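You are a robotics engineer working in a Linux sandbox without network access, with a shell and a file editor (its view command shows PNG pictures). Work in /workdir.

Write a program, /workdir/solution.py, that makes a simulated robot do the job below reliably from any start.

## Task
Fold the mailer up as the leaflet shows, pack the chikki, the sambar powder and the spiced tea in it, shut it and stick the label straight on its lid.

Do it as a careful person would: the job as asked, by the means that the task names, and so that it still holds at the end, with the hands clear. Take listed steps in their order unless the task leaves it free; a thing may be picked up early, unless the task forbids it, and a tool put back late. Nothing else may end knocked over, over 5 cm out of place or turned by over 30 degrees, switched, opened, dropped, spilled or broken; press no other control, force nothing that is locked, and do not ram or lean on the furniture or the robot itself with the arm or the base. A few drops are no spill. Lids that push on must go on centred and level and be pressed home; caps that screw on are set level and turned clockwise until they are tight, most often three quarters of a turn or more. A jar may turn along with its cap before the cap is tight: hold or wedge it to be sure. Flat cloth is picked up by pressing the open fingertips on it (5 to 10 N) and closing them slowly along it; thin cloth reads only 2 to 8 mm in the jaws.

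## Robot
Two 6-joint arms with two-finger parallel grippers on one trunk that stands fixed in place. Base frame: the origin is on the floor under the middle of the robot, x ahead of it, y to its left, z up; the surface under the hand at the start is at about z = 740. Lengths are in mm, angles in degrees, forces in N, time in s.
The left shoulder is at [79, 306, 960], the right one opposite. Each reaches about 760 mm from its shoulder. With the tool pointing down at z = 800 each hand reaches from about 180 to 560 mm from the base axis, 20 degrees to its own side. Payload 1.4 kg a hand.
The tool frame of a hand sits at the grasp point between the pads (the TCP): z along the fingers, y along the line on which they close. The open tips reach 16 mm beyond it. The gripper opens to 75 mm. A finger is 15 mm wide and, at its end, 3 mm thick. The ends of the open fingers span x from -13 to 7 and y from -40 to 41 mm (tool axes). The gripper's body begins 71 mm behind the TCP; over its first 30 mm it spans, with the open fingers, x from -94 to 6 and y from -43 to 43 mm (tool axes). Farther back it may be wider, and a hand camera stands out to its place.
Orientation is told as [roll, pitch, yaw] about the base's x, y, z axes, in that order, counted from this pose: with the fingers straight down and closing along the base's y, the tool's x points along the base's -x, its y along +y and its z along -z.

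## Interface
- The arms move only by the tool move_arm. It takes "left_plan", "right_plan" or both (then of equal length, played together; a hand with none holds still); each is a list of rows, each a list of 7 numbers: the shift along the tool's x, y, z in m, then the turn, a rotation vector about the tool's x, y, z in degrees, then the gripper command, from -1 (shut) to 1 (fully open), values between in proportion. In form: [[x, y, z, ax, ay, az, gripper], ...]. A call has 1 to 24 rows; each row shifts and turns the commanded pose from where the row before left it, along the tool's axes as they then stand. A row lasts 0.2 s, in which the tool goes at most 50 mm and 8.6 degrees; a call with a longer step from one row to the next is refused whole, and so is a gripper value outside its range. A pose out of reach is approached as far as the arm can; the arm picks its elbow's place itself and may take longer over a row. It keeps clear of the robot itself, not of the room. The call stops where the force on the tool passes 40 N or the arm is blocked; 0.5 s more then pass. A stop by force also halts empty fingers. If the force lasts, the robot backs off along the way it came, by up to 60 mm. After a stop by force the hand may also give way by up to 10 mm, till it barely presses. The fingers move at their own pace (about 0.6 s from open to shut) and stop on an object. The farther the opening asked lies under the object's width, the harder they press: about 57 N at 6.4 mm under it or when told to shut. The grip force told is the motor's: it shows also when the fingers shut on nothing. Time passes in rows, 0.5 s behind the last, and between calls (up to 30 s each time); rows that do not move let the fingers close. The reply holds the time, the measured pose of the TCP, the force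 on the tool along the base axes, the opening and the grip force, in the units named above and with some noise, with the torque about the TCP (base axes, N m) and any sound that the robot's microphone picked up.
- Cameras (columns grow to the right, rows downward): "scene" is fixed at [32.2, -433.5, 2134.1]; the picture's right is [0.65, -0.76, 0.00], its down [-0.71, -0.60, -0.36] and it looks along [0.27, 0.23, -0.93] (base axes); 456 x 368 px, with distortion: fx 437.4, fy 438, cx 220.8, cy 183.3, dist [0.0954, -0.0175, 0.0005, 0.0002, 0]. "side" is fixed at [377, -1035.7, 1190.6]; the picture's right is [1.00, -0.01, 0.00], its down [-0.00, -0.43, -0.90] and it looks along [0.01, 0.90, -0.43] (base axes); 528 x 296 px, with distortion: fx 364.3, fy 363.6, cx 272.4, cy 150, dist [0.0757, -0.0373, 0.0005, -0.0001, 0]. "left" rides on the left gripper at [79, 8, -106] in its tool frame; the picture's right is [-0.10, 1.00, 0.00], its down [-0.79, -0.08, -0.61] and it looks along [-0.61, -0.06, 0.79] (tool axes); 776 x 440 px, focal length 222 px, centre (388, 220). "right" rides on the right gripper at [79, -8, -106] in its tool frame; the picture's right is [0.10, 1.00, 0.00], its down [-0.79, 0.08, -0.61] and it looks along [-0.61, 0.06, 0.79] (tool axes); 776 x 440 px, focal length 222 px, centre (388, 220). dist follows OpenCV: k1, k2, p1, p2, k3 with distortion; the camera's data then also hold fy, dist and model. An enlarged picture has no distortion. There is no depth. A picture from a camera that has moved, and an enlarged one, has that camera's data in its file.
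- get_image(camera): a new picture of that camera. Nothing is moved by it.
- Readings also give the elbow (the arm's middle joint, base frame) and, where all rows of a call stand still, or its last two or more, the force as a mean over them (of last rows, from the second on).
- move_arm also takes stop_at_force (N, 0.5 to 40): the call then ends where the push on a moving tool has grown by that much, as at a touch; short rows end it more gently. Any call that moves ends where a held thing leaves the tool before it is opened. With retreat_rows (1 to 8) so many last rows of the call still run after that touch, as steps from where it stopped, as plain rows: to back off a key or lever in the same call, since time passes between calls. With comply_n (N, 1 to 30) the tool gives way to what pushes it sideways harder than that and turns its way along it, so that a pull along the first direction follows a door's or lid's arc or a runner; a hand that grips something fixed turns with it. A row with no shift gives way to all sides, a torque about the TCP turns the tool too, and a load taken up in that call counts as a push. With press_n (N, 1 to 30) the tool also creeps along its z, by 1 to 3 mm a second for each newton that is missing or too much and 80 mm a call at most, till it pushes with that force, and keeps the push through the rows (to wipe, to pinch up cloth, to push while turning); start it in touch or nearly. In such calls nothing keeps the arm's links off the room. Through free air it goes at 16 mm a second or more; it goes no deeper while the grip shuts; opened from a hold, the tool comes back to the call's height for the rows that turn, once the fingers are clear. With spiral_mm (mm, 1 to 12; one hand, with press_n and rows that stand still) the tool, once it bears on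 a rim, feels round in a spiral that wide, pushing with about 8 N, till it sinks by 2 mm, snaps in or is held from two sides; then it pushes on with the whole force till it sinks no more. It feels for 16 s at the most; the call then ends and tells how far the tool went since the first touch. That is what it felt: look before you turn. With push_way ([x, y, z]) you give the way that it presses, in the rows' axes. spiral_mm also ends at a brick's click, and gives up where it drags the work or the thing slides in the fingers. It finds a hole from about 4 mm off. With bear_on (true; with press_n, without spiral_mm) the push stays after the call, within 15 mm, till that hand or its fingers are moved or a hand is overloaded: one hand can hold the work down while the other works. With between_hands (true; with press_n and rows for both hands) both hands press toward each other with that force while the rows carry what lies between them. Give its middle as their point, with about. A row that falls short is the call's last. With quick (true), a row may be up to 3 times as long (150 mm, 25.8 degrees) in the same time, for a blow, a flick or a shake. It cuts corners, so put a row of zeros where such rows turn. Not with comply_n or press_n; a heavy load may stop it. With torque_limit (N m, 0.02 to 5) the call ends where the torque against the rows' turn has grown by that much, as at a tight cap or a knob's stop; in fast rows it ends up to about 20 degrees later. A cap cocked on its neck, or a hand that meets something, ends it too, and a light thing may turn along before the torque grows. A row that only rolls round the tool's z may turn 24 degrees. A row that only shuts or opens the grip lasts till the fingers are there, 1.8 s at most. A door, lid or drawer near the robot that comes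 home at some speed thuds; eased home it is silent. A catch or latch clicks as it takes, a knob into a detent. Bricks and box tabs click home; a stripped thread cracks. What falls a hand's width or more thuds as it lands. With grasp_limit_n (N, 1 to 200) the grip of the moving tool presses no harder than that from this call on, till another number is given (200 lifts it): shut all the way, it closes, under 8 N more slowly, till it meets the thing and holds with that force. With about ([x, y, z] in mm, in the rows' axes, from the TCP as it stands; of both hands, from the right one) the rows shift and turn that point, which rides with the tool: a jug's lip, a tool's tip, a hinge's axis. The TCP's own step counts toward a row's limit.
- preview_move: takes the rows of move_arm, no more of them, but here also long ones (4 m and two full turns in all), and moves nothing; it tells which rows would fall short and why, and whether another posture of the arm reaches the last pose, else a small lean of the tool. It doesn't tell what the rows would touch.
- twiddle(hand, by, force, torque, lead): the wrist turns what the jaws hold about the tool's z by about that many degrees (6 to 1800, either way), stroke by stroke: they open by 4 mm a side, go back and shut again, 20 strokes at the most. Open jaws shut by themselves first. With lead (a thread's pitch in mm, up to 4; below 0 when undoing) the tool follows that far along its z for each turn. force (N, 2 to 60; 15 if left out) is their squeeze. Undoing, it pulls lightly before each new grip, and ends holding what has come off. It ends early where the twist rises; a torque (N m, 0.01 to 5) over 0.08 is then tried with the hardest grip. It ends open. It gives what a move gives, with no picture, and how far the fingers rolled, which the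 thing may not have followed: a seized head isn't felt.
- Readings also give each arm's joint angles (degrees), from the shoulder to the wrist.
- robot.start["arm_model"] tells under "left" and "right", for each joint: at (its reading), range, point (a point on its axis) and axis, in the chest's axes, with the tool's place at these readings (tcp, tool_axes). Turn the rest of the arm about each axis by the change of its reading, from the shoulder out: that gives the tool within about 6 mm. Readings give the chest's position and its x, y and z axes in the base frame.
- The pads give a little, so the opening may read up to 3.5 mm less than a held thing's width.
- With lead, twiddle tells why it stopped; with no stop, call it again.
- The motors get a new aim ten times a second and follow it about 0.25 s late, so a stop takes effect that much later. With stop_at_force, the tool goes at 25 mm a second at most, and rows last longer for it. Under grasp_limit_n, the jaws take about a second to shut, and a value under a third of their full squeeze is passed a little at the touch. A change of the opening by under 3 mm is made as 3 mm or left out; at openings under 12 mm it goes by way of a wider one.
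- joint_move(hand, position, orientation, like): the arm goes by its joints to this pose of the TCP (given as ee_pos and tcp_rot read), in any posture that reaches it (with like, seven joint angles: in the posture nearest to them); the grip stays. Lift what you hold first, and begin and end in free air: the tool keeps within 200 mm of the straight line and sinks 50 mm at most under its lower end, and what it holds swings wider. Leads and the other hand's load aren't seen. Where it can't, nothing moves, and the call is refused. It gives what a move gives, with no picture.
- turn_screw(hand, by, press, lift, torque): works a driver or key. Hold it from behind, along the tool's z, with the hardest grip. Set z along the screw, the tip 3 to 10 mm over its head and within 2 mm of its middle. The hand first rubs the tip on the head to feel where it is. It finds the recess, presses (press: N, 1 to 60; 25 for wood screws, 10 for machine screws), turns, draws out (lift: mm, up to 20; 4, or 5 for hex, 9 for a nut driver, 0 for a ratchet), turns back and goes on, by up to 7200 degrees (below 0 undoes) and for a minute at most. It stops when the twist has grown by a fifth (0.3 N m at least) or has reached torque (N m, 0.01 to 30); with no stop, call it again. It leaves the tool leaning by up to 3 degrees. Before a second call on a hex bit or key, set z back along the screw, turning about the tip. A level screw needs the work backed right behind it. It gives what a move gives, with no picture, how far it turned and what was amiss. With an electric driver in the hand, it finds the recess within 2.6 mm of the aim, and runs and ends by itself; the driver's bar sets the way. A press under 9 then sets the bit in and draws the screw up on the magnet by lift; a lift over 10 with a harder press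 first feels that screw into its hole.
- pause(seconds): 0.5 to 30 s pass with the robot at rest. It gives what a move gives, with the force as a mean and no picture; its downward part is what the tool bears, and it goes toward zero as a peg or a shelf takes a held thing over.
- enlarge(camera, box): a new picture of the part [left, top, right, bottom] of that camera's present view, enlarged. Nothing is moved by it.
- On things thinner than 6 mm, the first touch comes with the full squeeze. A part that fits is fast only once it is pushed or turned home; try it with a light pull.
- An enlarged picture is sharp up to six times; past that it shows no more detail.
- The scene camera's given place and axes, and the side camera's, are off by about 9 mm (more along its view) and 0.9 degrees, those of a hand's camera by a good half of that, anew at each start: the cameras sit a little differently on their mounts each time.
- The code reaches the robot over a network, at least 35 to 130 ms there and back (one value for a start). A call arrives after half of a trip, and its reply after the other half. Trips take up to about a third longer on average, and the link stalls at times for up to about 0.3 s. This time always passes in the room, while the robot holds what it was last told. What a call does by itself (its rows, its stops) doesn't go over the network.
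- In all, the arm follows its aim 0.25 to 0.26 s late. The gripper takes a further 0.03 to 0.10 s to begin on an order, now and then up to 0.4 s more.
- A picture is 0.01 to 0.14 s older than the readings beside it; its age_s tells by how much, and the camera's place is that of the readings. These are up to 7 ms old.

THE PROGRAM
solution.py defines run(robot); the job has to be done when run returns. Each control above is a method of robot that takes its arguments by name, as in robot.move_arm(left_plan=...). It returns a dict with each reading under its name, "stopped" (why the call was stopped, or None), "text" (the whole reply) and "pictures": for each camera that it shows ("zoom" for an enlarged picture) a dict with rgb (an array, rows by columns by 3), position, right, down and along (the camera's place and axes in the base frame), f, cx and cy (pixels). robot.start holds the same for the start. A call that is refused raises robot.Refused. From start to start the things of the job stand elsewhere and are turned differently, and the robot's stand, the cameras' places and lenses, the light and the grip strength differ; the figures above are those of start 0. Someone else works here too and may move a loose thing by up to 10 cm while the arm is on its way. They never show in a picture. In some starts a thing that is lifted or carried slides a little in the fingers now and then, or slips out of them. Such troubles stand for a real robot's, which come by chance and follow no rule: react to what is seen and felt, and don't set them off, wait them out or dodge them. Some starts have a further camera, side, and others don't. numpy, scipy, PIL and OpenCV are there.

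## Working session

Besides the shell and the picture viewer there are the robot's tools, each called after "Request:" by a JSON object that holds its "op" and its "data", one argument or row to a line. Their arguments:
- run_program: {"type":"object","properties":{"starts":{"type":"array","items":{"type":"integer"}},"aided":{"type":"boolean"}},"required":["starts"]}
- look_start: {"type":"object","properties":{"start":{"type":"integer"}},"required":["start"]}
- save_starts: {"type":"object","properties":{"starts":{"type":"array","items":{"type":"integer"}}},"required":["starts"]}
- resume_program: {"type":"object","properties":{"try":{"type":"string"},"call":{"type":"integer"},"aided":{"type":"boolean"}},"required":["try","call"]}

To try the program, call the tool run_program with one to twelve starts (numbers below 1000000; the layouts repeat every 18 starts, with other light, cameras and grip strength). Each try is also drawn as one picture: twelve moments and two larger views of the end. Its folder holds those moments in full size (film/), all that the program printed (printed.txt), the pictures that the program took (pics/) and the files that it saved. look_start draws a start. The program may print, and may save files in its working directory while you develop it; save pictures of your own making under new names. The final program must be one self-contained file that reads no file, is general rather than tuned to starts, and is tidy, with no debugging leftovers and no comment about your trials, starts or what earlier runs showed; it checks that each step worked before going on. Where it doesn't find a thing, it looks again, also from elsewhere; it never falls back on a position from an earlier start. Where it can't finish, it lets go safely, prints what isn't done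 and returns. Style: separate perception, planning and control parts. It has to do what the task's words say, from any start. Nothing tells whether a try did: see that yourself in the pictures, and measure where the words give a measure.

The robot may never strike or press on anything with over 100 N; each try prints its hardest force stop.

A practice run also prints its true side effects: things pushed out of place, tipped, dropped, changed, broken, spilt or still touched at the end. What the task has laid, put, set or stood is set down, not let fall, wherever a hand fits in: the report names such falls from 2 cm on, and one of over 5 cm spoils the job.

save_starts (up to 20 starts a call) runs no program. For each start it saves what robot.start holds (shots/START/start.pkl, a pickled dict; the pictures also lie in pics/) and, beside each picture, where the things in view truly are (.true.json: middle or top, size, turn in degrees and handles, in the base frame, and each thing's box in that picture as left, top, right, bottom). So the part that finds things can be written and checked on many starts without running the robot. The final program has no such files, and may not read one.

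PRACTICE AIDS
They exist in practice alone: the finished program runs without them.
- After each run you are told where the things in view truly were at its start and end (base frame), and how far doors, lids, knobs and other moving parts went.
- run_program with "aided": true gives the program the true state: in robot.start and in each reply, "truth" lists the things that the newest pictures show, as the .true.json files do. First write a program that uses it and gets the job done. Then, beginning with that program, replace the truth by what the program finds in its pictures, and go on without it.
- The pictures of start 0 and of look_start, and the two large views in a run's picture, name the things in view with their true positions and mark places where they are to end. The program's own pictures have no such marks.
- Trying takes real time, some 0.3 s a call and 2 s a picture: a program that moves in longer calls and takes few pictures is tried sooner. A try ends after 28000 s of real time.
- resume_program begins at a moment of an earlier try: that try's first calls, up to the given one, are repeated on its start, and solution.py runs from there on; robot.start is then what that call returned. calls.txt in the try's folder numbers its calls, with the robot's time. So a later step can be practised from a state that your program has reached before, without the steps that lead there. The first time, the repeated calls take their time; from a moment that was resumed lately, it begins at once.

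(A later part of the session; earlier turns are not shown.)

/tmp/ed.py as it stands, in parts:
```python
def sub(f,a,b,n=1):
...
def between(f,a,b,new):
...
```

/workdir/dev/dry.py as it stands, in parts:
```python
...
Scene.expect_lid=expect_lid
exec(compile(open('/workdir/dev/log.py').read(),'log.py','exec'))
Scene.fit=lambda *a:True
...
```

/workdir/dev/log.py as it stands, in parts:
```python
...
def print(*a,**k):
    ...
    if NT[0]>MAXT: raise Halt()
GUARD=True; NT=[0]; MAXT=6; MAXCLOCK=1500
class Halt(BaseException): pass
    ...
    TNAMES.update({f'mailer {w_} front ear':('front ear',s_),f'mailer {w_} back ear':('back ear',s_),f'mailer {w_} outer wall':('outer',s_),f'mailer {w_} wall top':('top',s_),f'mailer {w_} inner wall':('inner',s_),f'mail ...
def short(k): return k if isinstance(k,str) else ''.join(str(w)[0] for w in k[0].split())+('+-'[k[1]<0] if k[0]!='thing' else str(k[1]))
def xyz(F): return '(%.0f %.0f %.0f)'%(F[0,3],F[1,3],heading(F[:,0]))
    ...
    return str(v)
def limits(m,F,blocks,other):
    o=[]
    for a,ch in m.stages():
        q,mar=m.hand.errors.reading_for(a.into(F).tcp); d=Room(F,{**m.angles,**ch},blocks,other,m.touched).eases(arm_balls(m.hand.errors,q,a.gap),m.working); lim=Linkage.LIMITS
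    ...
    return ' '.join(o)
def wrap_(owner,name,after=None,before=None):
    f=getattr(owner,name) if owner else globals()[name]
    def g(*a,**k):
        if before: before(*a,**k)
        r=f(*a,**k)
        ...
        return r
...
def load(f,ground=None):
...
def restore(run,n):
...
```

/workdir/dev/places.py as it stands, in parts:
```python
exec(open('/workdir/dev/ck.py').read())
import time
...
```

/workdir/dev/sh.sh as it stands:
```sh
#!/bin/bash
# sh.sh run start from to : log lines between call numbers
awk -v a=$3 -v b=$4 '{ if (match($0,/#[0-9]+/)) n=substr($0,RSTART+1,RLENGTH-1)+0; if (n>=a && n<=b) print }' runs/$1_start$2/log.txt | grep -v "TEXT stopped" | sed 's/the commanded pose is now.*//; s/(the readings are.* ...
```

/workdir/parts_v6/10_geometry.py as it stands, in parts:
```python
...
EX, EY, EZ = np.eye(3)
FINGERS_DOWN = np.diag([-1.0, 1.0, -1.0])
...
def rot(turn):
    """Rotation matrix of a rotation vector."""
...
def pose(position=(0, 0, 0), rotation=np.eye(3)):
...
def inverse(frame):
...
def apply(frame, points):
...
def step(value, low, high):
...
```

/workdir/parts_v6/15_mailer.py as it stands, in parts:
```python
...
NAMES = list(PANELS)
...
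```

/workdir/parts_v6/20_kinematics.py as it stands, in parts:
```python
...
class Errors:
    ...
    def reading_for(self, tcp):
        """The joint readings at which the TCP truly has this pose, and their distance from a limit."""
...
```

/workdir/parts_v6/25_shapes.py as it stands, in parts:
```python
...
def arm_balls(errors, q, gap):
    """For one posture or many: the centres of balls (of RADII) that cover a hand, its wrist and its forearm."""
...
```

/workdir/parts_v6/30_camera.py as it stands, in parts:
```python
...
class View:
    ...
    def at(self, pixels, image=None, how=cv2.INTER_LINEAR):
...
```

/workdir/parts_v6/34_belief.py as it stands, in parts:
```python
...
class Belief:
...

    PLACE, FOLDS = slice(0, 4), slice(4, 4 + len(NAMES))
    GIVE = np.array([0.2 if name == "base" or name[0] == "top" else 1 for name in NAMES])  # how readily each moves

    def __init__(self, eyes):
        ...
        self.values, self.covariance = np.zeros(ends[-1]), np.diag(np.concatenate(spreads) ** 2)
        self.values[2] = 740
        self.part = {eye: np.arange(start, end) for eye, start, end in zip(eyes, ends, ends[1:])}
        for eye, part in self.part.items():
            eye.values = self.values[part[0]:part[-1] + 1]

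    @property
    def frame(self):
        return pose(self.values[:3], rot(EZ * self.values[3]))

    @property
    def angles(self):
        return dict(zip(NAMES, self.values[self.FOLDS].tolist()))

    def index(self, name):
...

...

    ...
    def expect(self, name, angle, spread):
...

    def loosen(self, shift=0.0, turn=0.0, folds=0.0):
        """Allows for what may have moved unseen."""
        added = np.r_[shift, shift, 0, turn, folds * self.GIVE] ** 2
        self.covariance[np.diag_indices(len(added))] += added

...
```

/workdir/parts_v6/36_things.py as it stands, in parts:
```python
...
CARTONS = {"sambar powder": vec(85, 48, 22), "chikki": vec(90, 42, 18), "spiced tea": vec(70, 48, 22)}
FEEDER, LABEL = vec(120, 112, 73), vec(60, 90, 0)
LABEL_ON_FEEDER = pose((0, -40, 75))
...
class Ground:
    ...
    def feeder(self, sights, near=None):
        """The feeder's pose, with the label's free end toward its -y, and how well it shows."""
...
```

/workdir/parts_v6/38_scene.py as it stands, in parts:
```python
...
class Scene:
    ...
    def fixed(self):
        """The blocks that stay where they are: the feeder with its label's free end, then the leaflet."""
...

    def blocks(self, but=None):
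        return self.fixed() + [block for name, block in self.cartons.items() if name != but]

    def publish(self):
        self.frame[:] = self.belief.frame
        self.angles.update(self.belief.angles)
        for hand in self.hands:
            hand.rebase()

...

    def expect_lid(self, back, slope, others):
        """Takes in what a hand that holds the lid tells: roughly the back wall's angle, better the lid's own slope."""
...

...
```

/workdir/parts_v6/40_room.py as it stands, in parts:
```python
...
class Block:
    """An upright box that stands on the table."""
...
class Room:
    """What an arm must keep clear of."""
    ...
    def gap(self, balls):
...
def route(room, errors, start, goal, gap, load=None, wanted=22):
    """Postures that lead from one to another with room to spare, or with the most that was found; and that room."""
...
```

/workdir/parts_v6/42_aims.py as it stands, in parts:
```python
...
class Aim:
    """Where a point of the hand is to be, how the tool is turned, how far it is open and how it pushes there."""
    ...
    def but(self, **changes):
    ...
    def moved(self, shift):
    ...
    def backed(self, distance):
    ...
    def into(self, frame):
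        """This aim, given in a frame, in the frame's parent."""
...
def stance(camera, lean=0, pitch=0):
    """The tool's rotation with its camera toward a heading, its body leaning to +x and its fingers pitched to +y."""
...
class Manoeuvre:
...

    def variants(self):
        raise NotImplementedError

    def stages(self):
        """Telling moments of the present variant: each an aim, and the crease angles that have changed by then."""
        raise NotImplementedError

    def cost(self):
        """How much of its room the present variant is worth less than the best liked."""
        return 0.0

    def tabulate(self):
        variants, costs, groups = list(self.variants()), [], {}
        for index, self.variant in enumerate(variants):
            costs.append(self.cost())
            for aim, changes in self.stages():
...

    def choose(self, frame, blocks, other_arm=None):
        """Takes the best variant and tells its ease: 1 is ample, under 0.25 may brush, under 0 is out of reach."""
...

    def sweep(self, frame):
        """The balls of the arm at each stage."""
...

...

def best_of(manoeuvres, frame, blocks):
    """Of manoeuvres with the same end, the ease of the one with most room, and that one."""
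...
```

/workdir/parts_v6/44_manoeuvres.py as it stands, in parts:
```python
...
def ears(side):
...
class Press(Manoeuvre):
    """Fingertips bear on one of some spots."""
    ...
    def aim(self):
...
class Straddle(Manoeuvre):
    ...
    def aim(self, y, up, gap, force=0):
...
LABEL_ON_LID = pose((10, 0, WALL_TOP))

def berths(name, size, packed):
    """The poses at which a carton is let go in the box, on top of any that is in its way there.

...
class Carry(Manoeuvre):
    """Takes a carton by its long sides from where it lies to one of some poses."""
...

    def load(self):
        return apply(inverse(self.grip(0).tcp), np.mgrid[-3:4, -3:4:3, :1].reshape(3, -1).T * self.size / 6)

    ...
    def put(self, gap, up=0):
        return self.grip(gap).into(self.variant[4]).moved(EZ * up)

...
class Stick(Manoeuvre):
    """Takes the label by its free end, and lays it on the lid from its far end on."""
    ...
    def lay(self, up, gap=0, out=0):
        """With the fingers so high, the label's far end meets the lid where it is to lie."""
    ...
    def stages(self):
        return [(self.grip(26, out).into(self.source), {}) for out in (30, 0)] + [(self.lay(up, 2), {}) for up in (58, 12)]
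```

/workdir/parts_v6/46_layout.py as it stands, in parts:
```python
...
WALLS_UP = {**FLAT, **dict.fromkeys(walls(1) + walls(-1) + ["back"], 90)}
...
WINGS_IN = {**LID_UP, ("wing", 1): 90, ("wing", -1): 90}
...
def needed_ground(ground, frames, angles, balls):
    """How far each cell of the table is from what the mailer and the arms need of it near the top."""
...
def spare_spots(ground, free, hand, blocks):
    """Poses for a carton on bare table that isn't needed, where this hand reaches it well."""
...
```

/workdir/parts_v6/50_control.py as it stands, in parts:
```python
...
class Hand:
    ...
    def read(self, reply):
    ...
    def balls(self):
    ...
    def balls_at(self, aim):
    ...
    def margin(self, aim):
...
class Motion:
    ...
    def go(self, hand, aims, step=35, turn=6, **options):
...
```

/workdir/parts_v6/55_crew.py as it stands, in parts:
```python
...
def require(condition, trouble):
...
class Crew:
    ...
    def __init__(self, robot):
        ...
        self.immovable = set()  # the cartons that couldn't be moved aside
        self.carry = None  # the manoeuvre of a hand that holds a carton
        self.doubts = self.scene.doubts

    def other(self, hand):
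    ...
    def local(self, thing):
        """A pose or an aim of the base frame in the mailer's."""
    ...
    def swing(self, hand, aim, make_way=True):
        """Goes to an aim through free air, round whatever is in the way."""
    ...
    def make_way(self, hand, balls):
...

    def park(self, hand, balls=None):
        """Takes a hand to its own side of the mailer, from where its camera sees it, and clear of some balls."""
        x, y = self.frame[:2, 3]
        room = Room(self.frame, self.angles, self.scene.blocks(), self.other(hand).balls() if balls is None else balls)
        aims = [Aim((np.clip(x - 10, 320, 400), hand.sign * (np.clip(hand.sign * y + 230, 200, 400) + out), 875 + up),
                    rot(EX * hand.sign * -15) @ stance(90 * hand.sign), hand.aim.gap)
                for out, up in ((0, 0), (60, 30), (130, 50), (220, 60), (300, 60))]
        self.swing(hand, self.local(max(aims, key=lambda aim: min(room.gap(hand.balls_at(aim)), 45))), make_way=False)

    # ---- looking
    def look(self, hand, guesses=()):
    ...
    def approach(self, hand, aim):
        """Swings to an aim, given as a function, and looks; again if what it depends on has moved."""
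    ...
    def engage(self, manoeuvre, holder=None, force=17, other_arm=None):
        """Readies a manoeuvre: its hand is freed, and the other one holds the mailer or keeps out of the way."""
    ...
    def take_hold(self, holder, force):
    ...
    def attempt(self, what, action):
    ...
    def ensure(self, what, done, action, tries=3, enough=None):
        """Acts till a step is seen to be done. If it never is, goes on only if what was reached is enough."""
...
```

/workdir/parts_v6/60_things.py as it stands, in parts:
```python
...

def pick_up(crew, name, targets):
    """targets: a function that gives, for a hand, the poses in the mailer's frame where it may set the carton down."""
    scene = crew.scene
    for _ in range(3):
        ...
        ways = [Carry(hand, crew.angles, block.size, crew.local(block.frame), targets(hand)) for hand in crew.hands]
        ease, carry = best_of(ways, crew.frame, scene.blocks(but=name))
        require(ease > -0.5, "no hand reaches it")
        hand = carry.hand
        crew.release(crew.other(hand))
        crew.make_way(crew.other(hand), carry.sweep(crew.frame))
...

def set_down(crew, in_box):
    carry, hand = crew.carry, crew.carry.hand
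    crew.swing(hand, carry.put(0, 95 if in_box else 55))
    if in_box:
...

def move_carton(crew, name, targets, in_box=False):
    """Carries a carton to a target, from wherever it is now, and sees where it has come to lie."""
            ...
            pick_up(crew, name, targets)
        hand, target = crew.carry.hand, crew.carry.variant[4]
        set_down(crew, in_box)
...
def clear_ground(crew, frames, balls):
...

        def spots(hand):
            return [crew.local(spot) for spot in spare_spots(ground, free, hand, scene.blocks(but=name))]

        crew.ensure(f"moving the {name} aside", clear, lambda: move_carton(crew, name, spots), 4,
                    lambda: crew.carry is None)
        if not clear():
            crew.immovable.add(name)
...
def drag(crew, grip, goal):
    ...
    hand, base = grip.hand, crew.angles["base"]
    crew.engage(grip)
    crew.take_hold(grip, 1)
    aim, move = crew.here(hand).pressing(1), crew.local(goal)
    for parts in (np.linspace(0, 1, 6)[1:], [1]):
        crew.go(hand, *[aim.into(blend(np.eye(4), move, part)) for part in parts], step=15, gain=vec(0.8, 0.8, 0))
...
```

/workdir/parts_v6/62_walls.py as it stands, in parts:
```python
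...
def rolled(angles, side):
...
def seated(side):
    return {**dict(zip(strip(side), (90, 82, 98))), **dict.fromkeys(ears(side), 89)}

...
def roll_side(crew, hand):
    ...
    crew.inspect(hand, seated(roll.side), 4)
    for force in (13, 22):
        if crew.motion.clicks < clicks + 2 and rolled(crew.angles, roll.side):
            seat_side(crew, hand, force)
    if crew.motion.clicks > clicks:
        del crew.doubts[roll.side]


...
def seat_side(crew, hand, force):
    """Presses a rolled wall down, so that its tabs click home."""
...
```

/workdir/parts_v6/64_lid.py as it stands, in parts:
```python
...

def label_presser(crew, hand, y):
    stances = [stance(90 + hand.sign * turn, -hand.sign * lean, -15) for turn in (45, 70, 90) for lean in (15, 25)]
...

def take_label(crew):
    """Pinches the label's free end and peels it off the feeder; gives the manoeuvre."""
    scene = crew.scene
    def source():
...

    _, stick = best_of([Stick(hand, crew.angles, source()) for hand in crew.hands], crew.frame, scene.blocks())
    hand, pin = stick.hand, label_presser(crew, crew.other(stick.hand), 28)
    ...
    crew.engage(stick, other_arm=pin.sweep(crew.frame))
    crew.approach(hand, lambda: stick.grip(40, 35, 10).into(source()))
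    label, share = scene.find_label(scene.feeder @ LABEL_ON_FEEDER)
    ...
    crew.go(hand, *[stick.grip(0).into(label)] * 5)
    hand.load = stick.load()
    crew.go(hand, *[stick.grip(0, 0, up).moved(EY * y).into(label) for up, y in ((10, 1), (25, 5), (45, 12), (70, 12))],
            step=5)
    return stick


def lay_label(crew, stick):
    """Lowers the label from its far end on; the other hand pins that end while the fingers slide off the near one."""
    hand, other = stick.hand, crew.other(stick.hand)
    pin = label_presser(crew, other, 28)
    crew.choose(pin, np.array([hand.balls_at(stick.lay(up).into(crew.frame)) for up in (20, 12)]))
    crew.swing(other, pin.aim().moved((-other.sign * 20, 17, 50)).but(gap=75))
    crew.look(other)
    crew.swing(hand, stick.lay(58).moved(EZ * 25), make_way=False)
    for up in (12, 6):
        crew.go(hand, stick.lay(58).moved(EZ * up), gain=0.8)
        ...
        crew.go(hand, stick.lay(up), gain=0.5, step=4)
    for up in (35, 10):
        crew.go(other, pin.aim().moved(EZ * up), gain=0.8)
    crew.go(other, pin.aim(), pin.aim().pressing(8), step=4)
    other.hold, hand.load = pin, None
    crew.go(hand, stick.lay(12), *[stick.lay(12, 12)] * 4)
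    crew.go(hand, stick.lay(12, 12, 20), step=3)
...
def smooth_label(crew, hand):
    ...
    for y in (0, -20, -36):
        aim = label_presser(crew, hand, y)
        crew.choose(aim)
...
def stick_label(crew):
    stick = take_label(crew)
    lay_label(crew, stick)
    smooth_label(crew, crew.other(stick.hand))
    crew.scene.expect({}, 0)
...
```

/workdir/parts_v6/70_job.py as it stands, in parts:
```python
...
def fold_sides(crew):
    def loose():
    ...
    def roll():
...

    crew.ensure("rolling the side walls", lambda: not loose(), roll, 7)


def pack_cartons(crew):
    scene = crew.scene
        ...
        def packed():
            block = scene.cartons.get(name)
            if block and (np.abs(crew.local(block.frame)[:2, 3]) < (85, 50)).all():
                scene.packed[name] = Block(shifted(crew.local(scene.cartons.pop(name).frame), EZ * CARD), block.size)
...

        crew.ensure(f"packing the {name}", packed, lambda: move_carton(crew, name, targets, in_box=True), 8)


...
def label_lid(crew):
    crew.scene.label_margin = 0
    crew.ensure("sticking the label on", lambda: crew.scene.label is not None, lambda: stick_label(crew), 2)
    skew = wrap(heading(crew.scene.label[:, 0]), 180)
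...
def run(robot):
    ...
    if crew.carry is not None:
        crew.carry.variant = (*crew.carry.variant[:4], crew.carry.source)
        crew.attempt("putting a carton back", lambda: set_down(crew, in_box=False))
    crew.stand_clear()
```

View /workdir/viz/m.png

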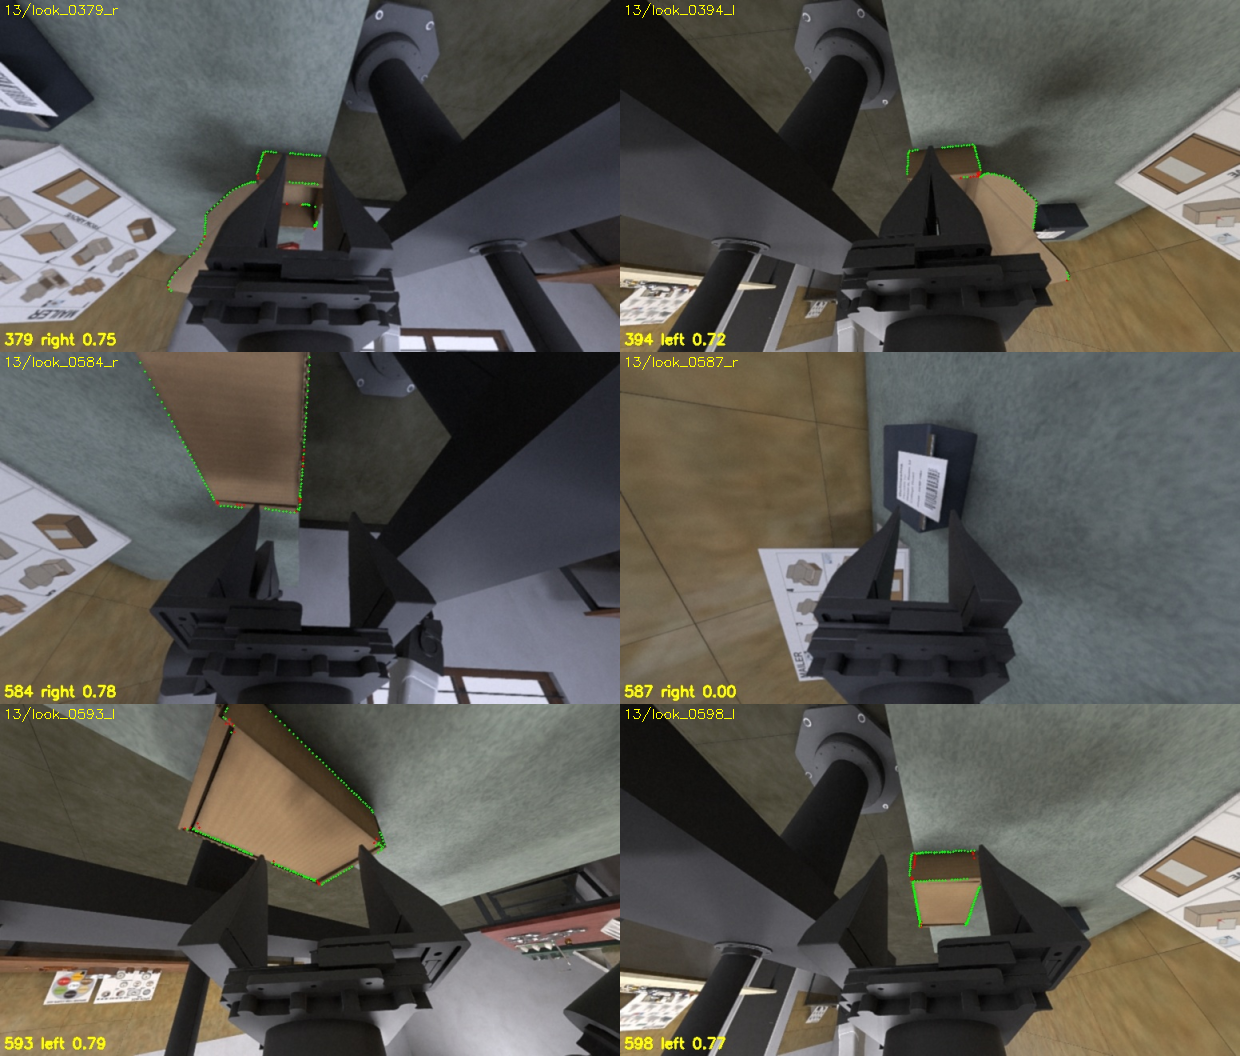

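```bash
cd /workdir && cat dev/ed.py && cat > /tmp/e.py <<'E'
exec(open('/workdir/dev/ed.py').read())
# locked creases
sub('34','''    GIVE = np.array([0.2 if name == "base" or name[0] == "top" else 1 for name in NAMES])  # how readily each moves
''','')
sub('34','''        self.values[2] = 740
''','''        self.values[2] = 740
        self.give = np.array([0.2 if name == "base" or name[0] == "top" else 1 for name in NAMES])  # of each crease
''')
sub('34','folds * self.GIVE','folds * self.give')
sub('34','''    def loosen(self''','''    def lock(self, name, angle):
        """Takes in that a crease can't move any more."""
        self.expect(name, angle, 1)
        self.give[NAMES.index(name)] = 0

    def loosen(self''')
sub('38','''    def expect_lid(self''','''    def lock(self, angles):
        for name, angle in angles.items():
            self.belief.lock(name, angle)
        self.publish()

    def expect_lid(self''')
sub('62','(90, 82, 98))), **dict.fromkeys(ears(side), 89)}','(90, 85, 95))), **dict.fromkeys(ears(side), 89.5)}')
sub('62','''    for force in (13, 22):
        if crew.motion.clicks < clicks + 2 and rolled(crew.angles, roll.side):
            seat_side(crew, hand, force)
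    if crew.motion.clicks > clicks:
        del crew.doubts[roll.side]
''','''    for force in (17, 24):
        if rolled(crew.angles, roll.side) or crew.motion.clicks > clicks:
            crew.attempt("pressing a side wall home", lambda: seat_side(crew, hand, force))
        if crew.motion.clicks >= clicks + 2:
            break
    if crew.motion.clicks > clicks:
        del crew.doubts[roll.side]
        crew.scene.lock(seated(roll.side))
''')
sub('70','''    crew.ensure("rolling the side walls", lambda: not loose(), roll, 7)
''','''    crew.ensure("rolling the side walls", lambda: not loose(), roll, 7)
    if not crew.doubts:
        crew.scene.lock({"base": 0, "front": 89.5, "back": 89.5})
''')
# drag: the other hand keeps out of the mailer's way
sub('55','''    def park(self, hand, balls=None):
        """Takes a hand to its own side of the mailer, from where its camera sees it, and clear of some balls."""
        x, y = self.frame[:2, 3]
        room = Room(self.frame, self.angles, self.scene.blocks(), self.other(hand).balls() if balls is None else balls)
''','''    def park(self, hand, balls=None, frames=()):
        """Takes a hand to its own side of the mailer, from where its camera sees it.

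        There it is clear of some balls, and of the mailer in some further poses.
        """
        (x, y), balls = self.frame[:2, 3], self.other(hand).balls() if balls is None else balls
        rooms = [Room(frame, self.angles, self.scene.blocks(), balls) for frame in (self.frame, *frames)]
''')
sub('55','''        self.swing(hand, self.local(max(aims, key=lambda aim: min(room.gap(hand.balls_at(aim)), 45))), make_way=False)
''','''        self.swing(hand, self.local(roomiest(hand, aims, rooms)), make_way=False)
''')
sub('42','''def best_of(''','''def roomiest(hand, aims, rooms):
    """The first of some aims at which an arm has ample room, or else the one at which it has most."""
    return max(aims, key=lambda aim: min(45, *(room.gap(hand.balls_at(aim)) for room in rooms)))


def best_of(''')
sub('60','''    crew.engage(grip)
    crew.take_hold(grip, 1)
''','''    crew.engage(grip)
    crew.park(crew.other(hand), np.concatenate([grip.sweep(crew.frame), grip.sweep(goal)]), [goal])
    crew.take_hold(grip, 1)
''')
# cartons beside the feeder
sub('38','''    def blocks(self, but=None):
        return self.fixed() + [block for name, block in self.cartons.items() if name != but]
''','''    def blocks(self, but=None):
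        return self.fixed() + [block for name, block in self.cartons.items() if name != but]

    def neighbours(self, name):
        """The blocks round a carton, with the room under the label's free end left open."""
        label = Block(self.feeder @ LABEL_ON_FEEDER @ pose((0, 0, -8)), LABEL + (14, 14, 16))
        return [Block(self.feeder, FEEDER + 4), label] + self.blocks(but=name)[1:]
''')
sub('60','best_of(ways, crew.frame, scene.blocks(but=name))','best_of(ways, crew.frame, scene.neighbours(name))')
sub('60','crew.carry.hand, crew.carry.variant[4]','crew.carry.hand, crew.carry.variant[-1]')
sub('70','(*crew.carry.variant[:4], crew.carry.source)','(*crew.carry.variant[:-1], crew.carry.source)')
between('44','''    def variants(self):
        return itertools.product(range(-40, 41, 10), (0, -10, 10), (0, 180), (25, 13), self.targets)''','''    def load(self):
        return apply(inverse(self.grip(0).tcp), np.mgrid''','''    def variants(self):
        return itertools.product(range(-40, 41, 10), (0, -10, 10), (0, 180), (25, 13), (0, -0.3, 0.3), self.targets)

    def cost(self):
        pitch, lean, _, slack, along, _ = self.variant
        return abs(pitch) / 200 + abs(lean) / 25 + (25 - slack) / 40 + 2 * abs(along)

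    def grip(self, gap, up=0):
        """In the carton's frame; the fingers' lowest corner stays clear of the table."""
        pitch, lean, turn, _, along, _ = self.variant
        rotation = rot(EX * lean) @ rot(EY * pitch) @ rot(EZ * turn) @ FINGERS_DOWN
        height = max(7 + abs(lean) / 3, self.size[2] - 20) + abs(pitch) / 20
        return Aim((along * self.size[0], 0, height + up), rotation, gap)

''')
sub('44','self.grip(gap).into(self.variant[4])','self.grip(gap).into(self.variant[-1])')
# label
sub('55','''        self.carry = None  # the manoeuvre of a hand that holds a carton
''','''        self.carry = self.stick = None  # the manoeuvre of a hand that holds a carton, or the label
''')
sub('64','"""Pinches the label\'s free end and peels it off the feeder; gives the manoeuvre."""','"""Pinches the label\'s free end and peels it off the feeder."""')
sub('64','''    hand.load = stick.load()
''','''    hand.load, crew.stick = stick.load(), stick
''')
sub('64','''            step=5)
    return stick
''','''            step=5)
''')
sub('64','''    crew.swing(other, pin.aim().moved((-other.sign * 20, 17, 50)).but(gap=75))
    crew.look(other)
    crew.swing(hand, stick.lay(58).moved(EZ * 25), make_way=False)
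''','''    above = stick.lay(58).moved(EZ * 25)
    room = Room(crew.frame, crew.angles, crew.scene.blocks(), hand.balls_at(above.into(crew.frame)))
    waits = [pin.aim().moved((-other.sign * x, 10, 50)).but(gap=75).into(crew.frame) for x in range(30, 180, 20)]
    crew.swing(other, crew.local(roomiest(other, waits, [room])))
    crew.look(other)
    crew.swing(hand, above, make_way=False)
''')
sub('64','''    other.hold, hand.load = pin, None
''','''    other.hold, hand.load, crew.stick = pin, None, None
''')
sub('64','''    stick = take_label(crew)
    lay_label(crew, stick)
''','''    if crew.stick is None:
        take_label(crew)
    stick = crew.stick
    lay_label(crew, stick)
''')
sub('70','lambda: stick_label(crew), 2)','lambda: stick_label(crew), 3)')
E
python3 /tmp/e.py && sed -i 's/    if not hasattr(c,.doubts.): c.doubts=c.scene.doubts={}/&\n    if not hasattr(c,"stick"): c.stick=None\n    if not hasattr(b,"give"): b.give=np.array([0.2 if name == "base" or name[0] == "top" else 1 for name in NAMES])/' dev/log.py && cat > /tmp/b.py <<'E'
exec(open('/workdir/dev/ck.py').read())
import time
c=restore('091_start13',584); scene=c.scene; scene.label_margin=10; scene.leaflet=None
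for s in range(18):
    T={}
    for f in glob.glob('/workdir/shots/%d/pics/*.true.json'%s):
        j=json.load(open(f))
        for t in (j if isinstance(j,list) else j['things']): T[t['name']]=t
    def fr(t): return pose((*t['centre'][:2],740),rot(EZ*t['yaw']))
    lab=T.get('label') or T.get('parcel label')
    scene.feeder=fr(lab)@inverse(pose((0,-40,0)))
    scene.cartons={n:Block(fr(T[n]),CARTONS[n]) for n in CARTONS if n in T}
    c.frame[:]=pose((375,0,740),rot(EZ*-90)); ang={**WALLS_UP,'lid':-28}
    o='%2d'%s; t0=time.time()
    for n in list(scene.cartons):
        b=scene.cartons[n]
        ways=[Carry(h,ang,b.size,c.local(b.frame),berths(n,b.size,[])) for h in c.hands]
        e,m=best_of(ways,c.frame,scene.neighbours(n)); o+=' | %s %s %.2f %s'%(n[:4],m.hand.name[0],e,m.variant[:5])
        del scene.cartons[n]
    ang={**WINGS_IN,'lid':90,'flap':90}; scene.label_margin=0
    src=c.local(scene.feeder@LABEL_ON_FEEDER); e,st=best_of([Stick(h,ang,src) for h in c.hands],c.frame,scene.blocks())
    c.angles.update(ang); pin=label_presser(c,c.other(st.hand),28); pin.choose(c.frame,scene.blocks()); e2=st.choose(c.frame,scene.blocks(),pin.sweep(c.frame)); h=st.hand; ot=pin.hand
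    e3=pin.choose(c.frame,scene.blocks(),np.array([h.balls_at(st.lay(up).into(c.frame)) for up in (20, 12)]))
    above=st.lay(58).moved(EZ*25); room=Room(c.frame,c.angles,scene.blocks(),h.balls_at(above.into(c.frame)))
    waits=[pin.aim().moved((-ot.sign*x,10,50)).but(gap=75).into(c.frame) for x in range(30,180,20)]
    w=roomiest(ot,waits,[room]); ob=ot.balls_at(w)
    q0=h.errors.reading_for(st.grip(0,0,70).moved(EY*12).into(src).into(c.frame).tcp)[0]; q1=h.errors.reading_for(above.into(c.frame).tcp)[0]
    way,r=route(Room(c.frame,c.angles,scene.blocks(),ob),h.errors,q0,q1,0.3,st.load())
    print(o,'| label',h.name[0],'%.2f %.2f %.2f'%(e,e2,e3),st.variant,'wait',waits.index(w),'%.0f m%.0f route %.0f'%(room.gap(ob),ot.margin(w),r),len(way),'%.0fs'%(time.time()-t0)); scene.label_margin=10
E
python3 /tmp/b.py
```

```text
def sub(f,a,b,n=1):
    p='/workdir/'+(f if '/' in f else 'parts/'+[x for x in __import__('os').listdir('/workdir/parts') if x.startswith(f)][0]); s=open(p).read()
    assert s.count(a)>=1,(f,a[:70]); assert n==0 or s.count(a)==n,(f,s.count(a),a[:70]); open(p,'w').write(s.replace(a,b))
def between(f,a,b,new):
    p='/workdir/'+(f if '/' in f else 'parts/'+[x for x in __import__('os').listdir('/workdir/parts') if x.startswith(f)][0]); s=open(p).read()
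    assert s.count(a)==1,(f,s.count(a),a); i=s.index(a); j=s.index(b,i+len(a)) if b else len(s); open(p,'w').write(s[:i]+new+s[j:])
 0 | samb l 1.04 (30, 0, 180, 25, 0) | chik r 0.98 (30, 0, 180, 25, 0) | spic r 1.07 (30, 0, 180, 25, 0) | label r 1.25 0.45 1.30 (-15, 35, -1) wait 7 20 m1 route 20 3 2s
 1 | samb l 1.04 (30, 0, 180, 25, 0) | chik r 0.98 (-30, 0, 0, 25, 0) | spic r 0.60 (-30, 0, 0, 25, 0) | label r 1.20 0.45 1.30 (-15, 35, -1) wait 7 20 m1 route 20 3 1s
 2 | samb l 1.04 (30, 0, 180, 25, 0) | chik r 0.84 (-30, 0, 0, 25, 0) | spic r -0.30 (0, 0, 0, 25, -0.3) | label r 1.25 0.45 1.30 (-15, 35, -1) wait 7 20 m1 route 20 3 1s
 3 | samb l 1.04 (-30, 0, 0, 25, 0) | chik r 0.98 (-30, 0, 0, 25, 0) | spic r 1.07 (30, 0, 180, 25, 0) | label r 1.25 0.45 1.30 (-15, 35, -1) wait 7 20 m1 route 20 3 2s
 4 | samb l 0.87 (30, 0, 180, 25, 0) | chik r 0.98 (30, 0, 180, 25, 0) | spic r 1.07 (30, 0, 180, 25, 0) | label r 1.25 0.45 1.30 (-15, 35, -1) wait 7 20 m1 route 20 3 1s
 5 | samb l 1.04 (30, 0, 180, 25, 0) | chik r -0.17 (10, -10, 180, 25, 0) | spic l 0.73 (20, 0, 180, 25, 0) | label r 1.25 0.41 1.30 (-15, 35, -1) wait 7 20 m1 route 20 3 1s
 6 | samb l 1.04 (30, 0, 180, 25, 0) | chik r 0.72 (30, 0, 180, 25, 0) | spic r 0.37 (20, 0, 180, 25, 0) | label l 0.71 -0.40 1.30 (-45, 25, 1) wait 2 45 m15 route -4 4 3s
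 7 | samb l 1.04 (-30, 0, 0, 25, 0) | chik r 0.98 (30, 0, 180, 25, 0) | spic r -0.56 (-20, 10, 0, 25, 0) | label r 1.23 0.22 1.30 (0, 25, -1) wait 6 46 m4 route 22 3 1s
 8 | samb l 1.04 (-30, 0, 0, 25, 0) | chik r 0.98 (30, 0, 180, 25, 0) | spic r 0.94 (-30, 0, 0, 25, 0) | label r 1.25 0.45 1.30 (-15, 35, -1) wait 7 20 m1 route 20 3 1s
 9 | samb l 1.04 (-30, 0, 0, 25, 0) | chik r 0.98 (30, 0, 180, 25, 0) | spic r 1.07 (-30, 0, 0, 25, 0) | label l 1.23 -0.40 1.30 (-45, 25, 1) wait 2 45 m15 route 11 4 3s
10 | samb l 1.04 (30, 0, 180, 25, 0) | chik r 0.98 (30, 0, 180, 25, 0) | spic r -0.28 (0, 0, 180, 25, 0.3) | label r 1.25 0.45 1.30 (-15, 35, -1) wait 7 20 m1 route 20 3 2s
11 | samb l 0.64 (-20, 0, 0, 25, 0) | chik r 0.98 (-30, 0, 0, 25, 0) | spic r 1.07 (30, 0, 180, 25, 0) | label r 1.23 -0.01 1.28 (0, 35, -1) wait 7 51 m1 route 22 3 1s
12 | samb l 1.04 (-30, 0, 0, 25, 0) | chik r -0.63 (40, -10, 180, 25, 0.3) | spic r 0.73 (-20, 0, 0, 25, 0) | label l 1.23 -0.06 1.30 (0, 25, 1) wait 6 46 m4 route -1 4 3s
13 | samb l 1.04 (30, 0, 180, 25, 0) | chik r 0.98 (-30, 0, 0, 25, 0) | spic r 0.83 (-30, 0, 0, 25, 0) | label r 1.25 0.25 1.30 (0, 25, -1) wait 6 46 m4 route 22 3 2s
14 | samb l 1.04 (-30, 0, 0, 25, 0) | chik r -0.17 (-10, 10, 0, 25, 0) | spic r 1.07 (-30, 0, 0, 25, 0) | label l 1.25 0.25 1.30 (0, 25, 1) wait 6 39 m4 route -7 4 4s
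15 | samb l 0.72 (20, 10, 180, 25, 0) | chik r 0.98 (30, 0, 180, 25, 0) | spic r 1.07 (-30, 0, 0, 25, 0) | label r 1.25 -0.15 1.30 (15, 25, -1) wait 4 47 m9 route 22 4 3s
16 | samb l 1.04 (-30, 0, 0, 25, 0) | chik r 0.59 (20, -10, 180, 25, 0) | spic r 1.07 (30, 0, 180, 25, 0) | label r 1.25 0.45 1.30 (-15, 35, -1) wait 7 20 m1 route 22 3 2s
17 | samb l 1.04 (-30, 0, 0, 25, 0) | chik r -0.17 (-10, 10, 0, 25, 0) | spic r 1.07 (30, 0, 180, 25, 0) | label r 1.20 -0.39 1.30 (45, 35, -1) wait 3 45 m12 route 22 1 2s
```

```bash
cd /workdir && cat > /tmp/e.py <<'E'
exec(open('/workdir/dev/ed.py').read())
between('42','''    def choose(self, frame, blocks, other_arm=None):''','''    def sweep(self''','''    def rate(self, frame, blocks, other_arm=None):
        """The variants, their costs and their eases: 1 is ample, under 0.25 may brush, under 0 is out of reach."""
        self.table = variants, costs, groups = self.table or self.tabulate()
        eases, postures = np.full(len(variants), 1.3), []
        for _, _, indices, tcps in groups:
            q, margin = self.hand.errors.reading_for(frame @ tcps)
            np.minimum.at(eases, indices, (margin - 3) / 11)
            postures.append(q)
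        for (gap, angles, indices, _), q in zip(groups, postures):
            hopeful = eases[indices] > min(-0.7, eases.max() - 0.01)
            if hopeful.any():
                room = Room(frame, angles, blocks, other_arm, self.touched)
                found = room.eases(arm_balls(self.hand.errors, q[hopeful], gap), self.working)
                np.minimum.at(eases, indices[hopeful], np.min(list(found.values()), 0))
        return variants, costs, eases

    def choose(self, frame, blocks, other_arm=None):
        """Takes the best variant and tells its ease."""
        variants, costs, eases = self.rate(frame, blocks, other_arm)
        best = (eases - costs * step(eases, 0, 0.5)).argmax()
        self.variant = variants[best]
        return eases[best]

''')
sub('44','''for out in (30, 0)] + [(self.lay(up, 2), {}) for up in (58, 12)]
''','''for out in (30, 0)] + [(self.lay(up, 2), {}) for up in (58, 12)]

    def low_sweep(self, frame):
        """The balls of the arm while the other hand pins the label."""
        return np.array([self.hand.balls_at(aim.into(frame)) for aim in (self.lay(20), self.lay(12, 12, 25))])


def label_presser(hand, angles, y):
    stances = [stance(90 + hand.sign * turn, -hand.sign * lean, pitch)
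               for turn in (45, 70, 90, 110) for lean in (15, 25, 35) for pitch in (0, -15, -25)]
    return Press(hand, angles, [apply(LABEL_ON_LID, (0, y, 0))], ["lid", "flap"], stances)


def plan_stick(hands, frame, angles, source, blocks):
    """The way of taking the label that has most room, and leaves most for the other hand to pin it."""
    best, most = None, -np.inf
    for hand, other in (hands, hands[::-1]):
        stick, pin = Stick(hand, angles, source), label_presser(other, angles, 28)
        for stick.variant, cost, ease in zip(*stick.rate(frame, blocks)):
            if min(ease, 0.9) - 2 * cost > most:
                worth = min(ease, 0.9, pin.choose(frame, blocks, stick.low_sweep(frame))) - 2 * cost
                if worth > most:
                    best, most = (stick, stick.variant), worth
    stick, stick.variant = best
    return stick
''')
between('64','def label_presser(','def take_label','')
between('64','''    _, stick = best_of([Stick''','''    crew.approach(hand, lambda: stick.grip(40''','''    stick = plan_stick(crew.hands, crew.frame, crew.angles, source(), scene.blocks())
    hand = stick.hand
    crew.make_way(crew.other(hand), stick.sweep(crew.frame))
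''')
between('64','''    pin = label_presser(crew, other, 28)''','''    for up in (12, 6):''','''    pin = label_presser(other, crew.angles, 28)
    crew.choose(pin, stick.low_sweep(crew.frame))
    crew.swing(hand, stick.lay(58).moved(EZ * 25))
    crew.scene.look(hand)
''')
sub('64','''    for up in (35, 10):
        crew.go(other, pin.aim().moved(EZ * up), gain=0.8)
''','''    crew.swing(other, pin.aim().moved(EZ * 10).backed(40), make_way=False)
    crew.go(other, pin.aim().moved(EZ * 10), gain=0.8)
''')
sub('64','aim = label_presser(crew, hand, y)','aim = label_presser(hand, crew.angles, y)')
# cartons: a spare spot first where the berth can't be reached with the same grip
sub('44','''    def variants(self):
        return itertools.product(range(-40, 41, 10)''','''    @property
    def target(self):
        return self.variant[-1]

    def variants(self):
        return itertools.product(range(-40, 41, 10)''')
sub('44','self.grip(gap).into(self.variant[-1])','self.grip(gap).into(self.target)')
between('60','def pick_up(','''        hand = carry.hand
''','''def plan_carry(crew, name, choices):
    """How to take a carton to the first of some choices that there is room for, or else to the one with most.

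    A choice is a function that gives, for a hand, the poses in the mailer's frame where it may set the carton down.
    """
    block, found = crew.scene.cartons[name], []
    for targets in choices:
        ways = [Carry(hand, crew.angles, block.size, crew.local(block.frame), targets(hand)) for hand in crew.hands]
        found.append(best_of(ways, crew.frame, crew.scene.neighbours(name)))
        if found[-1][0] > 0.35:
            break
    ease, carry = max(found, key=first)
    require(ease > -0.5, "no hand reaches it")
    return carry


def spare_targets(crew, name, free):
    """The choice of setting a carton down where the table is free."""
    scene = crew.scene
    return lambda hand: [crew.local(spot) for spot in spare_spots(scene.ground, free, hand, scene.blocks(but=name))]


def pick_up(crew, name, choices):
    scene = crew.scene
    for _ in range(3):
        block, carry = scene.cartons[name], plan_carry(crew, name, choices)
''')
sub('60','''def set_down(crew, in_box):
    carry, hand = crew.carry, crew.carry.hand
''','''def set_down(crew):
    carry, hand, in_box = crew.carry, crew.carry.hand, within_box(crew.carry.target)
''')
sub('60','def move_carton(crew, name, targets, in_box=False):','def move_carton(crew, name, *choices):')
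sub('60','pick_up(crew, name, targets)\n        hand, target = crew.carry.hand, crew.carry.variant[-1]\n        set_down(crew, in_box)','pick_up(crew, name, choices)\n        hand, target = crew.carry.hand, crew.carry.target\n        set_down(crew)')
sub('60','''        def spots(hand):
            return [crew.local(spot) for spot in spare_spots(ground, free, hand, scene.blocks(but=name))]

        crew.ensure(f"moving the {name} aside", clear, lambda: move_carton(crew, name, spots), 4,
                    lambda: crew.carry is None)
''','''        crew.ensure(f"moving the {name} aside", clear, lambda: move_carton(crew, name, spare_targets(crew, name, free)),
                    4, lambda: crew.carry is None)
''')
sub('44','''def berths(name''','''def within_box(frame):
    return (np.abs(frame[:2, 3]) < (85, 50)).all()


def berths(name''')
sub('70','(np.abs(crew.local(block.frame)[:2, 3]) < (85, 50)).all()','within_box(crew.local(block.frame))')
sub('70','''        crew.ensure(f"packing the {name}", packed, lambda: move_carton(crew, name, targets, in_box=True), 8)
''','''        aside = spare_targets(crew, name, needed_ground(scene.ground, [crew.frame], crew.angles, crew.needed))
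        crew.ensure(f"packing the {name}", packed, lambda: move_carton(crew, name, targets, aside), 10)
''')
sub('70','set_down(crew, in_box=False)','set_down(crew)')
E
python3 /tmp/e.py && cat > /tmp/b.py <<'E'
exec(open('/workdir/dev/ck.py').read())
import time
src=open('/workdir/dev/log.py').read(); exec(src[src.index('def short('):src.index('def xyz')]); exec(src[src.index('def limits('):src.index('def wrap_(')])
c=restore('091_start13',584); scene=c.scene; scene.label_margin=10; scene.leaflet=None
for h in c.hands: h.errors.values[:]=0
for s in range(18):
    T={}
    for f in glob.glob('/workdir/shots/%d/pics/*.true.json'%s):
        j=json.load(open(f))
        for t in (j if isinstance(j,list) else j['things']): T[t['name']]=t
    def fr(t): return pose((*t['centre'][:2],740),rot(EZ*t['yaw']))
    lab=T.get('label') or T.get('parcel label')
    scene.feeder=fr(lab)@inverse(pose((0,-40,0)))
    scene.cartons={n:Block(fr(T[n]),CARTONS[n]) for n in CARTONS if n in T}
    c.frame[:]=pose((375,0,740),rot(EZ*-90)); ang={**WALLS_UP,'lid':-28}; c.angles.update(ang)
    o='%2d'%s; t0=time.time()
    for n in list(scene.cartons):
        b=scene.cartons[n]
        aside = spare_targets(c, n, needed_ground(scene.ground, [c.frame], c.angles, c.needed))
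        try:
            m=plan_carry(c,n,[lambda h:berths(n,b.size,[]),aside]); e=m.choose(c.frame,scene.neighbours(n))
            if e<0.6 or not within_box(m.target): o+=' | %s %s %s %s %.2f %s %s'%(n[:4],b.frame[:2,3],within_box(m.target),m.hand.name[0],e,m.variant[:5],limits(m,c.frame,scene.neighbours(n),None))
        except Trouble: o+=' | %s FAIL'%n
        del scene.cartons[n]
    ang={**WINGS_IN,'lid':90,'flap':90}; scene.label_margin=0; c.angles.update(ang)
    src=c.local(scene.feeder@LABEL_ON_FEEDER); st=plan_stick(c.hands,c.frame,ang,src,scene.blocks()); h=st.hand; ot=c.other(h)
    pin=label_presser(ot,ang,28); e3=pin.choose(c.frame,scene.blocks(),st.low_sweep(c.frame))
    print(o,'\n      label',h.name[0],'%.2f'%e3,st.variant,limits(st,c.frame,scene.blocks(),None),'%.0fs'%(time.time()-t0)); scene.label_margin=10
E
python3 /tmp/b.py
```

```text
 0 
      label r 1.30 (0, 35, -1) 1.5J6 1.5J6 2.3front 1.7robot 2s
 1 
      label r 1.30 (0, 35, -1) 1.1J6 1.1J6 2.3front 1.7robot 2s
 2 | spic [ 253. -197.] False r 1.14 (10, 0, 0, 25, 0) 1.1robot 3.2robot 3.0J4 1.8J4 
      label r 1.30 (0, 35, -1) 1.7J6 1.5t0 2.3front 1.7robot 4s
 3 
      label r 1.30 (0, 35, -1) 1.5J6 1.5t0 2.3front 1.7robot 2s
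 4 
      label r 1.30 (0, 35, -1) 2.5J6 1.5t0 2.3front 1.7robot 2s
 5 | chik [ 305. -264.] False r 1.30 (0, 0, 180, 25, 0) 1.5robot 3.0robot 2.4t1 3.1J4 
      label r 1.30 (0, 35, -1) 1.9J6 1.5t0 2.3front 1.7robot 2s
 6 | spic [ 569. -153.] True r 0.42 (20, 0, 180, 25, 0) 0.4t0 1.0reach 0.8lid 1.4front 
      label l 1.30 (-45, 35, 1) 1.2o+ 0.9t0 1.7J3 1.1J4 1s
 7 | spiced tea FAIL 
      label r 1.30 (0, 35, -1) 1.7t+ 0.9t+ 2.3front 1.7robot 3s
 8 
      label r 1.30 (0, 35, -1) 1.7J6 1.5t0 2.3front 1.7robot 2s
 9 
      label l 1.30 (0, 35, 1) 1.5front 1.0lid 2.3front 1.7robot 2s
10 | spic [ 294. -304.] False r 1.30 (0, 0, 180, 25, 0) 1.4robot 3.0robot 2.6t1 3.0J4 
      label r 1.30 (0, 35, -1) 1.1J6 1.2J6 2.3front 1.7robot 3s
11 
      label r 1.30 (0, 35, -1) 1.7lid 0.9lid 2.3front 1.7robot 1s
12 | chik [ 450. -237.] False r 1.18 (10, 0, 0, 25, 0.3) 1.2t0 1.2J6 2.2t0 1.6J4 
      label r 1.30 (0, 35, -1) 1.7t+ 1.0t+ 2.3front 1.7robot 3s
13 
      label r 1.30 (0, 35, -1) 3.5J6 1.5t0 2.3front 1.7robot 1s
14 | chik [ 308. -394.] False r 1.30 (0, 0, 0, 25, 0) 1.6robot 2.9t0 3.5t0 3.0J4 
      label l 1.30 (0, 35, 1) 2.1reach 1.5reach 2.3front 1.7robot 3s
15 
      label r 1.30 (0, 35, -1) 2.7fe+ 1.5t0 2.3front 1.7robot 1s
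16 
      label r 1.30 (0, 35, -1) 1.8J3 1.5t0 2.3front 1.7robot 1s
17 | chik [ 309. -382.] False r 1.30 (0, 0, 0, 25, 0) 1.7robot 3.2robot 2.4t2 3.1J4 
      label r 1.30 (0, 35, -1) 1.4front 0.8t+ 2.3front 1.7robot 2s
```

```bash
cd /workdir && dev/sh.sh 087 7 30 62 | cut -c1-170; sed -i 's/MAXT=6; MAXCLOCK=1500/MAXT=9; MAXCLOCK=1600/' dev/log.py; python3 dev/dry.py 4; grep '!!!\|END\|CRASH' viz/dry4/log.txt | cut -c1-200
```

```text
 #30 go L [-293.2 -103.5 37.5] e [2.4 -4.4 -1.4] trim [-1.9 3.5 1.1] F [0.5 0.1 0.3] g47.5 
 #31 go L [-293.2 -103.5 9.5] e [-0.5 -1.1 -0.6] trim [-1.9 3.5 1.1] F [0.9 -1.2 1.4] g47.5 
 #32 go L [-288.4 -111.1 25.1] e [-2. 2.9 1.8] trim [-1.9 3.5 1.1] F [-0.8 1.9 -2.] g53.6 
 #33 go L [-266.4 -145.7 96.1] e [-1.6 0.1 -1.1] trim [-1.9 3.5 1.1] F [0.8 0.7 -2.8] g53.6 
 -> sambar T(372 405 751 y18 t0) chikki T(601 -348 749 y-152 t0) spiced T(480 -154 751 y-28 t0)
 #34 look L True q0.89/238 d [1.3 1.1 0.5] E(410 92 -105) T(401 96 -104 t0) 
 find True sambar powder (384 402 18) sambar T(372 405 751 y18 t0)
== #34 t63 cpu14 pick_up spiced tea 
 carry L -0.15 (-40,10,0,25,(-375 -170 140)) 0.1t0 0.7reach 1.3robot 1.6robot
 park R
 #38 look L True q0.91/94 d [-2. -1.5 -2.5] E(410 92 -105) T(401 96 -104 t0) 
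 sharpen True (486 -158 -28) spiced T(480 -154 751 y-28 t0)
 #39 go L [221.8 137.6 40.9] e [2. 0.8 0.7] trim [-1.6 -0.6 -0.6] F [4.6 5.6 -0.2] g73.7 
 #40 go L [221.8 137.6 12.9] e [-1. 5.9 10.6] trim [-1.1 -3.6 -5.9] F [-6.8 -9.8 4.3] g73.3 
 #41 go L [221.8 137.6 12.9] e [-1.1 -2.8 -5.2] trim [-1.1 -3.6 -5.9] F [5. 6. -2.1] g18.6 
!!! #41 moving the spiced tea aside: the fingers shut on nothing
 #42 go L [221.1 91.7 70.7] e [0.8 -4.4 -6.2] trim [-1.1 -3.6 -5.9] F [4. 4.8 -0.6] g40.7 
 park L
 park R
 #45 look L True q0.86/309 d [0.3 4.4 -0.5] E(406 94 -105) T(401 96 -104 t0) 
 #46 look R True q0.69/330 d [-0.4 -2.8 -1.] E(407 93 -104) T(401 96 -104 t0) 
 recovered E(407 93 -104) T(401 96 -104 t0) 
== #46 t86 cpu17 seek_carton spiced tea
 find True spiced tea (438 -207 -29) spiced T(436 -204 751 y-27 t0)
 -> sambar T(372 405 751 y18 t0) chikki T(601 -348 749 y-152 t0) spiced T(436 -204 751 y-27 t0)
== #50 t94 cpu17 pick_up spiced tea 
 carry R 1.23 (-30,0,0,25,(382 93 105)) 1.3t0 3.3t0 2.9table 3.5J3
 #52 look R True q0.88/143 d [-3.1 -1.6 0.] E(408 92 -105) T(401 96 -104 t0) 
 sharpen True (440 -208 -29) spiced T(436 -204 751 y-27 t0)
 #53 go R [282.7 106.8 37.] e [1.6 -2.2 -2.2] trim [-1.3 1.8 1.7] F [-1.4 0.6 1.3] g74.9 
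 #54 go R [282.7 106.8 9.] e [-0.4 1.6 -1.] trim [-1. 1. 2.2] F [0.7 -0.3 1.4] g74.9 
 #55 go R [282.7 106.8 9.] e [0.5 -0.1 0.6] trim [-1. 1. 2.2] F [-0.8 0.5 0.5] g47.1 
 #55 grip 47.1
 #56 go R [282.7 106.8 69.] e [-1.1 1.7 3.1] trim [-1. 1. 2.2] F [-3.4 2.4 -1.9] g47.1 
 -> sambar T(372 405 751 y18 t0) chikki T(601 -348 749 y-152 t0) spiced T(438 -204 814 y-27 t0)
== #56 t103 cpu18 set_down 
 #58 go R [381.9 93.3 38.] e [-0.1 -3.9 -1.4] trim [0.1 3.1 1.1] F [-0.7 0. 0.9] g47.1 
 #59 go R [381.9 93.3 10.] e [0.2 -1.4 0.1] trim [0.1 3.1 1.1] F [-0.9 -0.4 0.6] g47.1 
 #60 go R [384.2 84.6 25.6] e [0.2 0.5 1.1] trim [0.1 3.1 1.1] F [-0.2 0.6 -1.2] g52.8 
 #61 go R [394.4 44.9 96.6] e [-0. 1.3 0.3] trim [0.1 3.1 1.1] F [-0.7 3.3 -0.7] g52.8 
 -> sambar T(372 405 751 y18 t0) chikki T(601 -348 749 y-152 t0) spiced T(397 -296 751 y3 t0)
 #62 look R True q0.83/265 d [-1.2 1.5 -0.] E(407 91 -105) T(401 96 -104 t0) 
 find True spiced tea (400 -300 -179) spiced T(397 -296 751 y3 t0)
== #62 t111 cpu18 shove 
CRASH  File "/workdir/parts/55_crew.py", line 279, in ensure
END #16 t39 cpu10 E(419 102 -90)     
```

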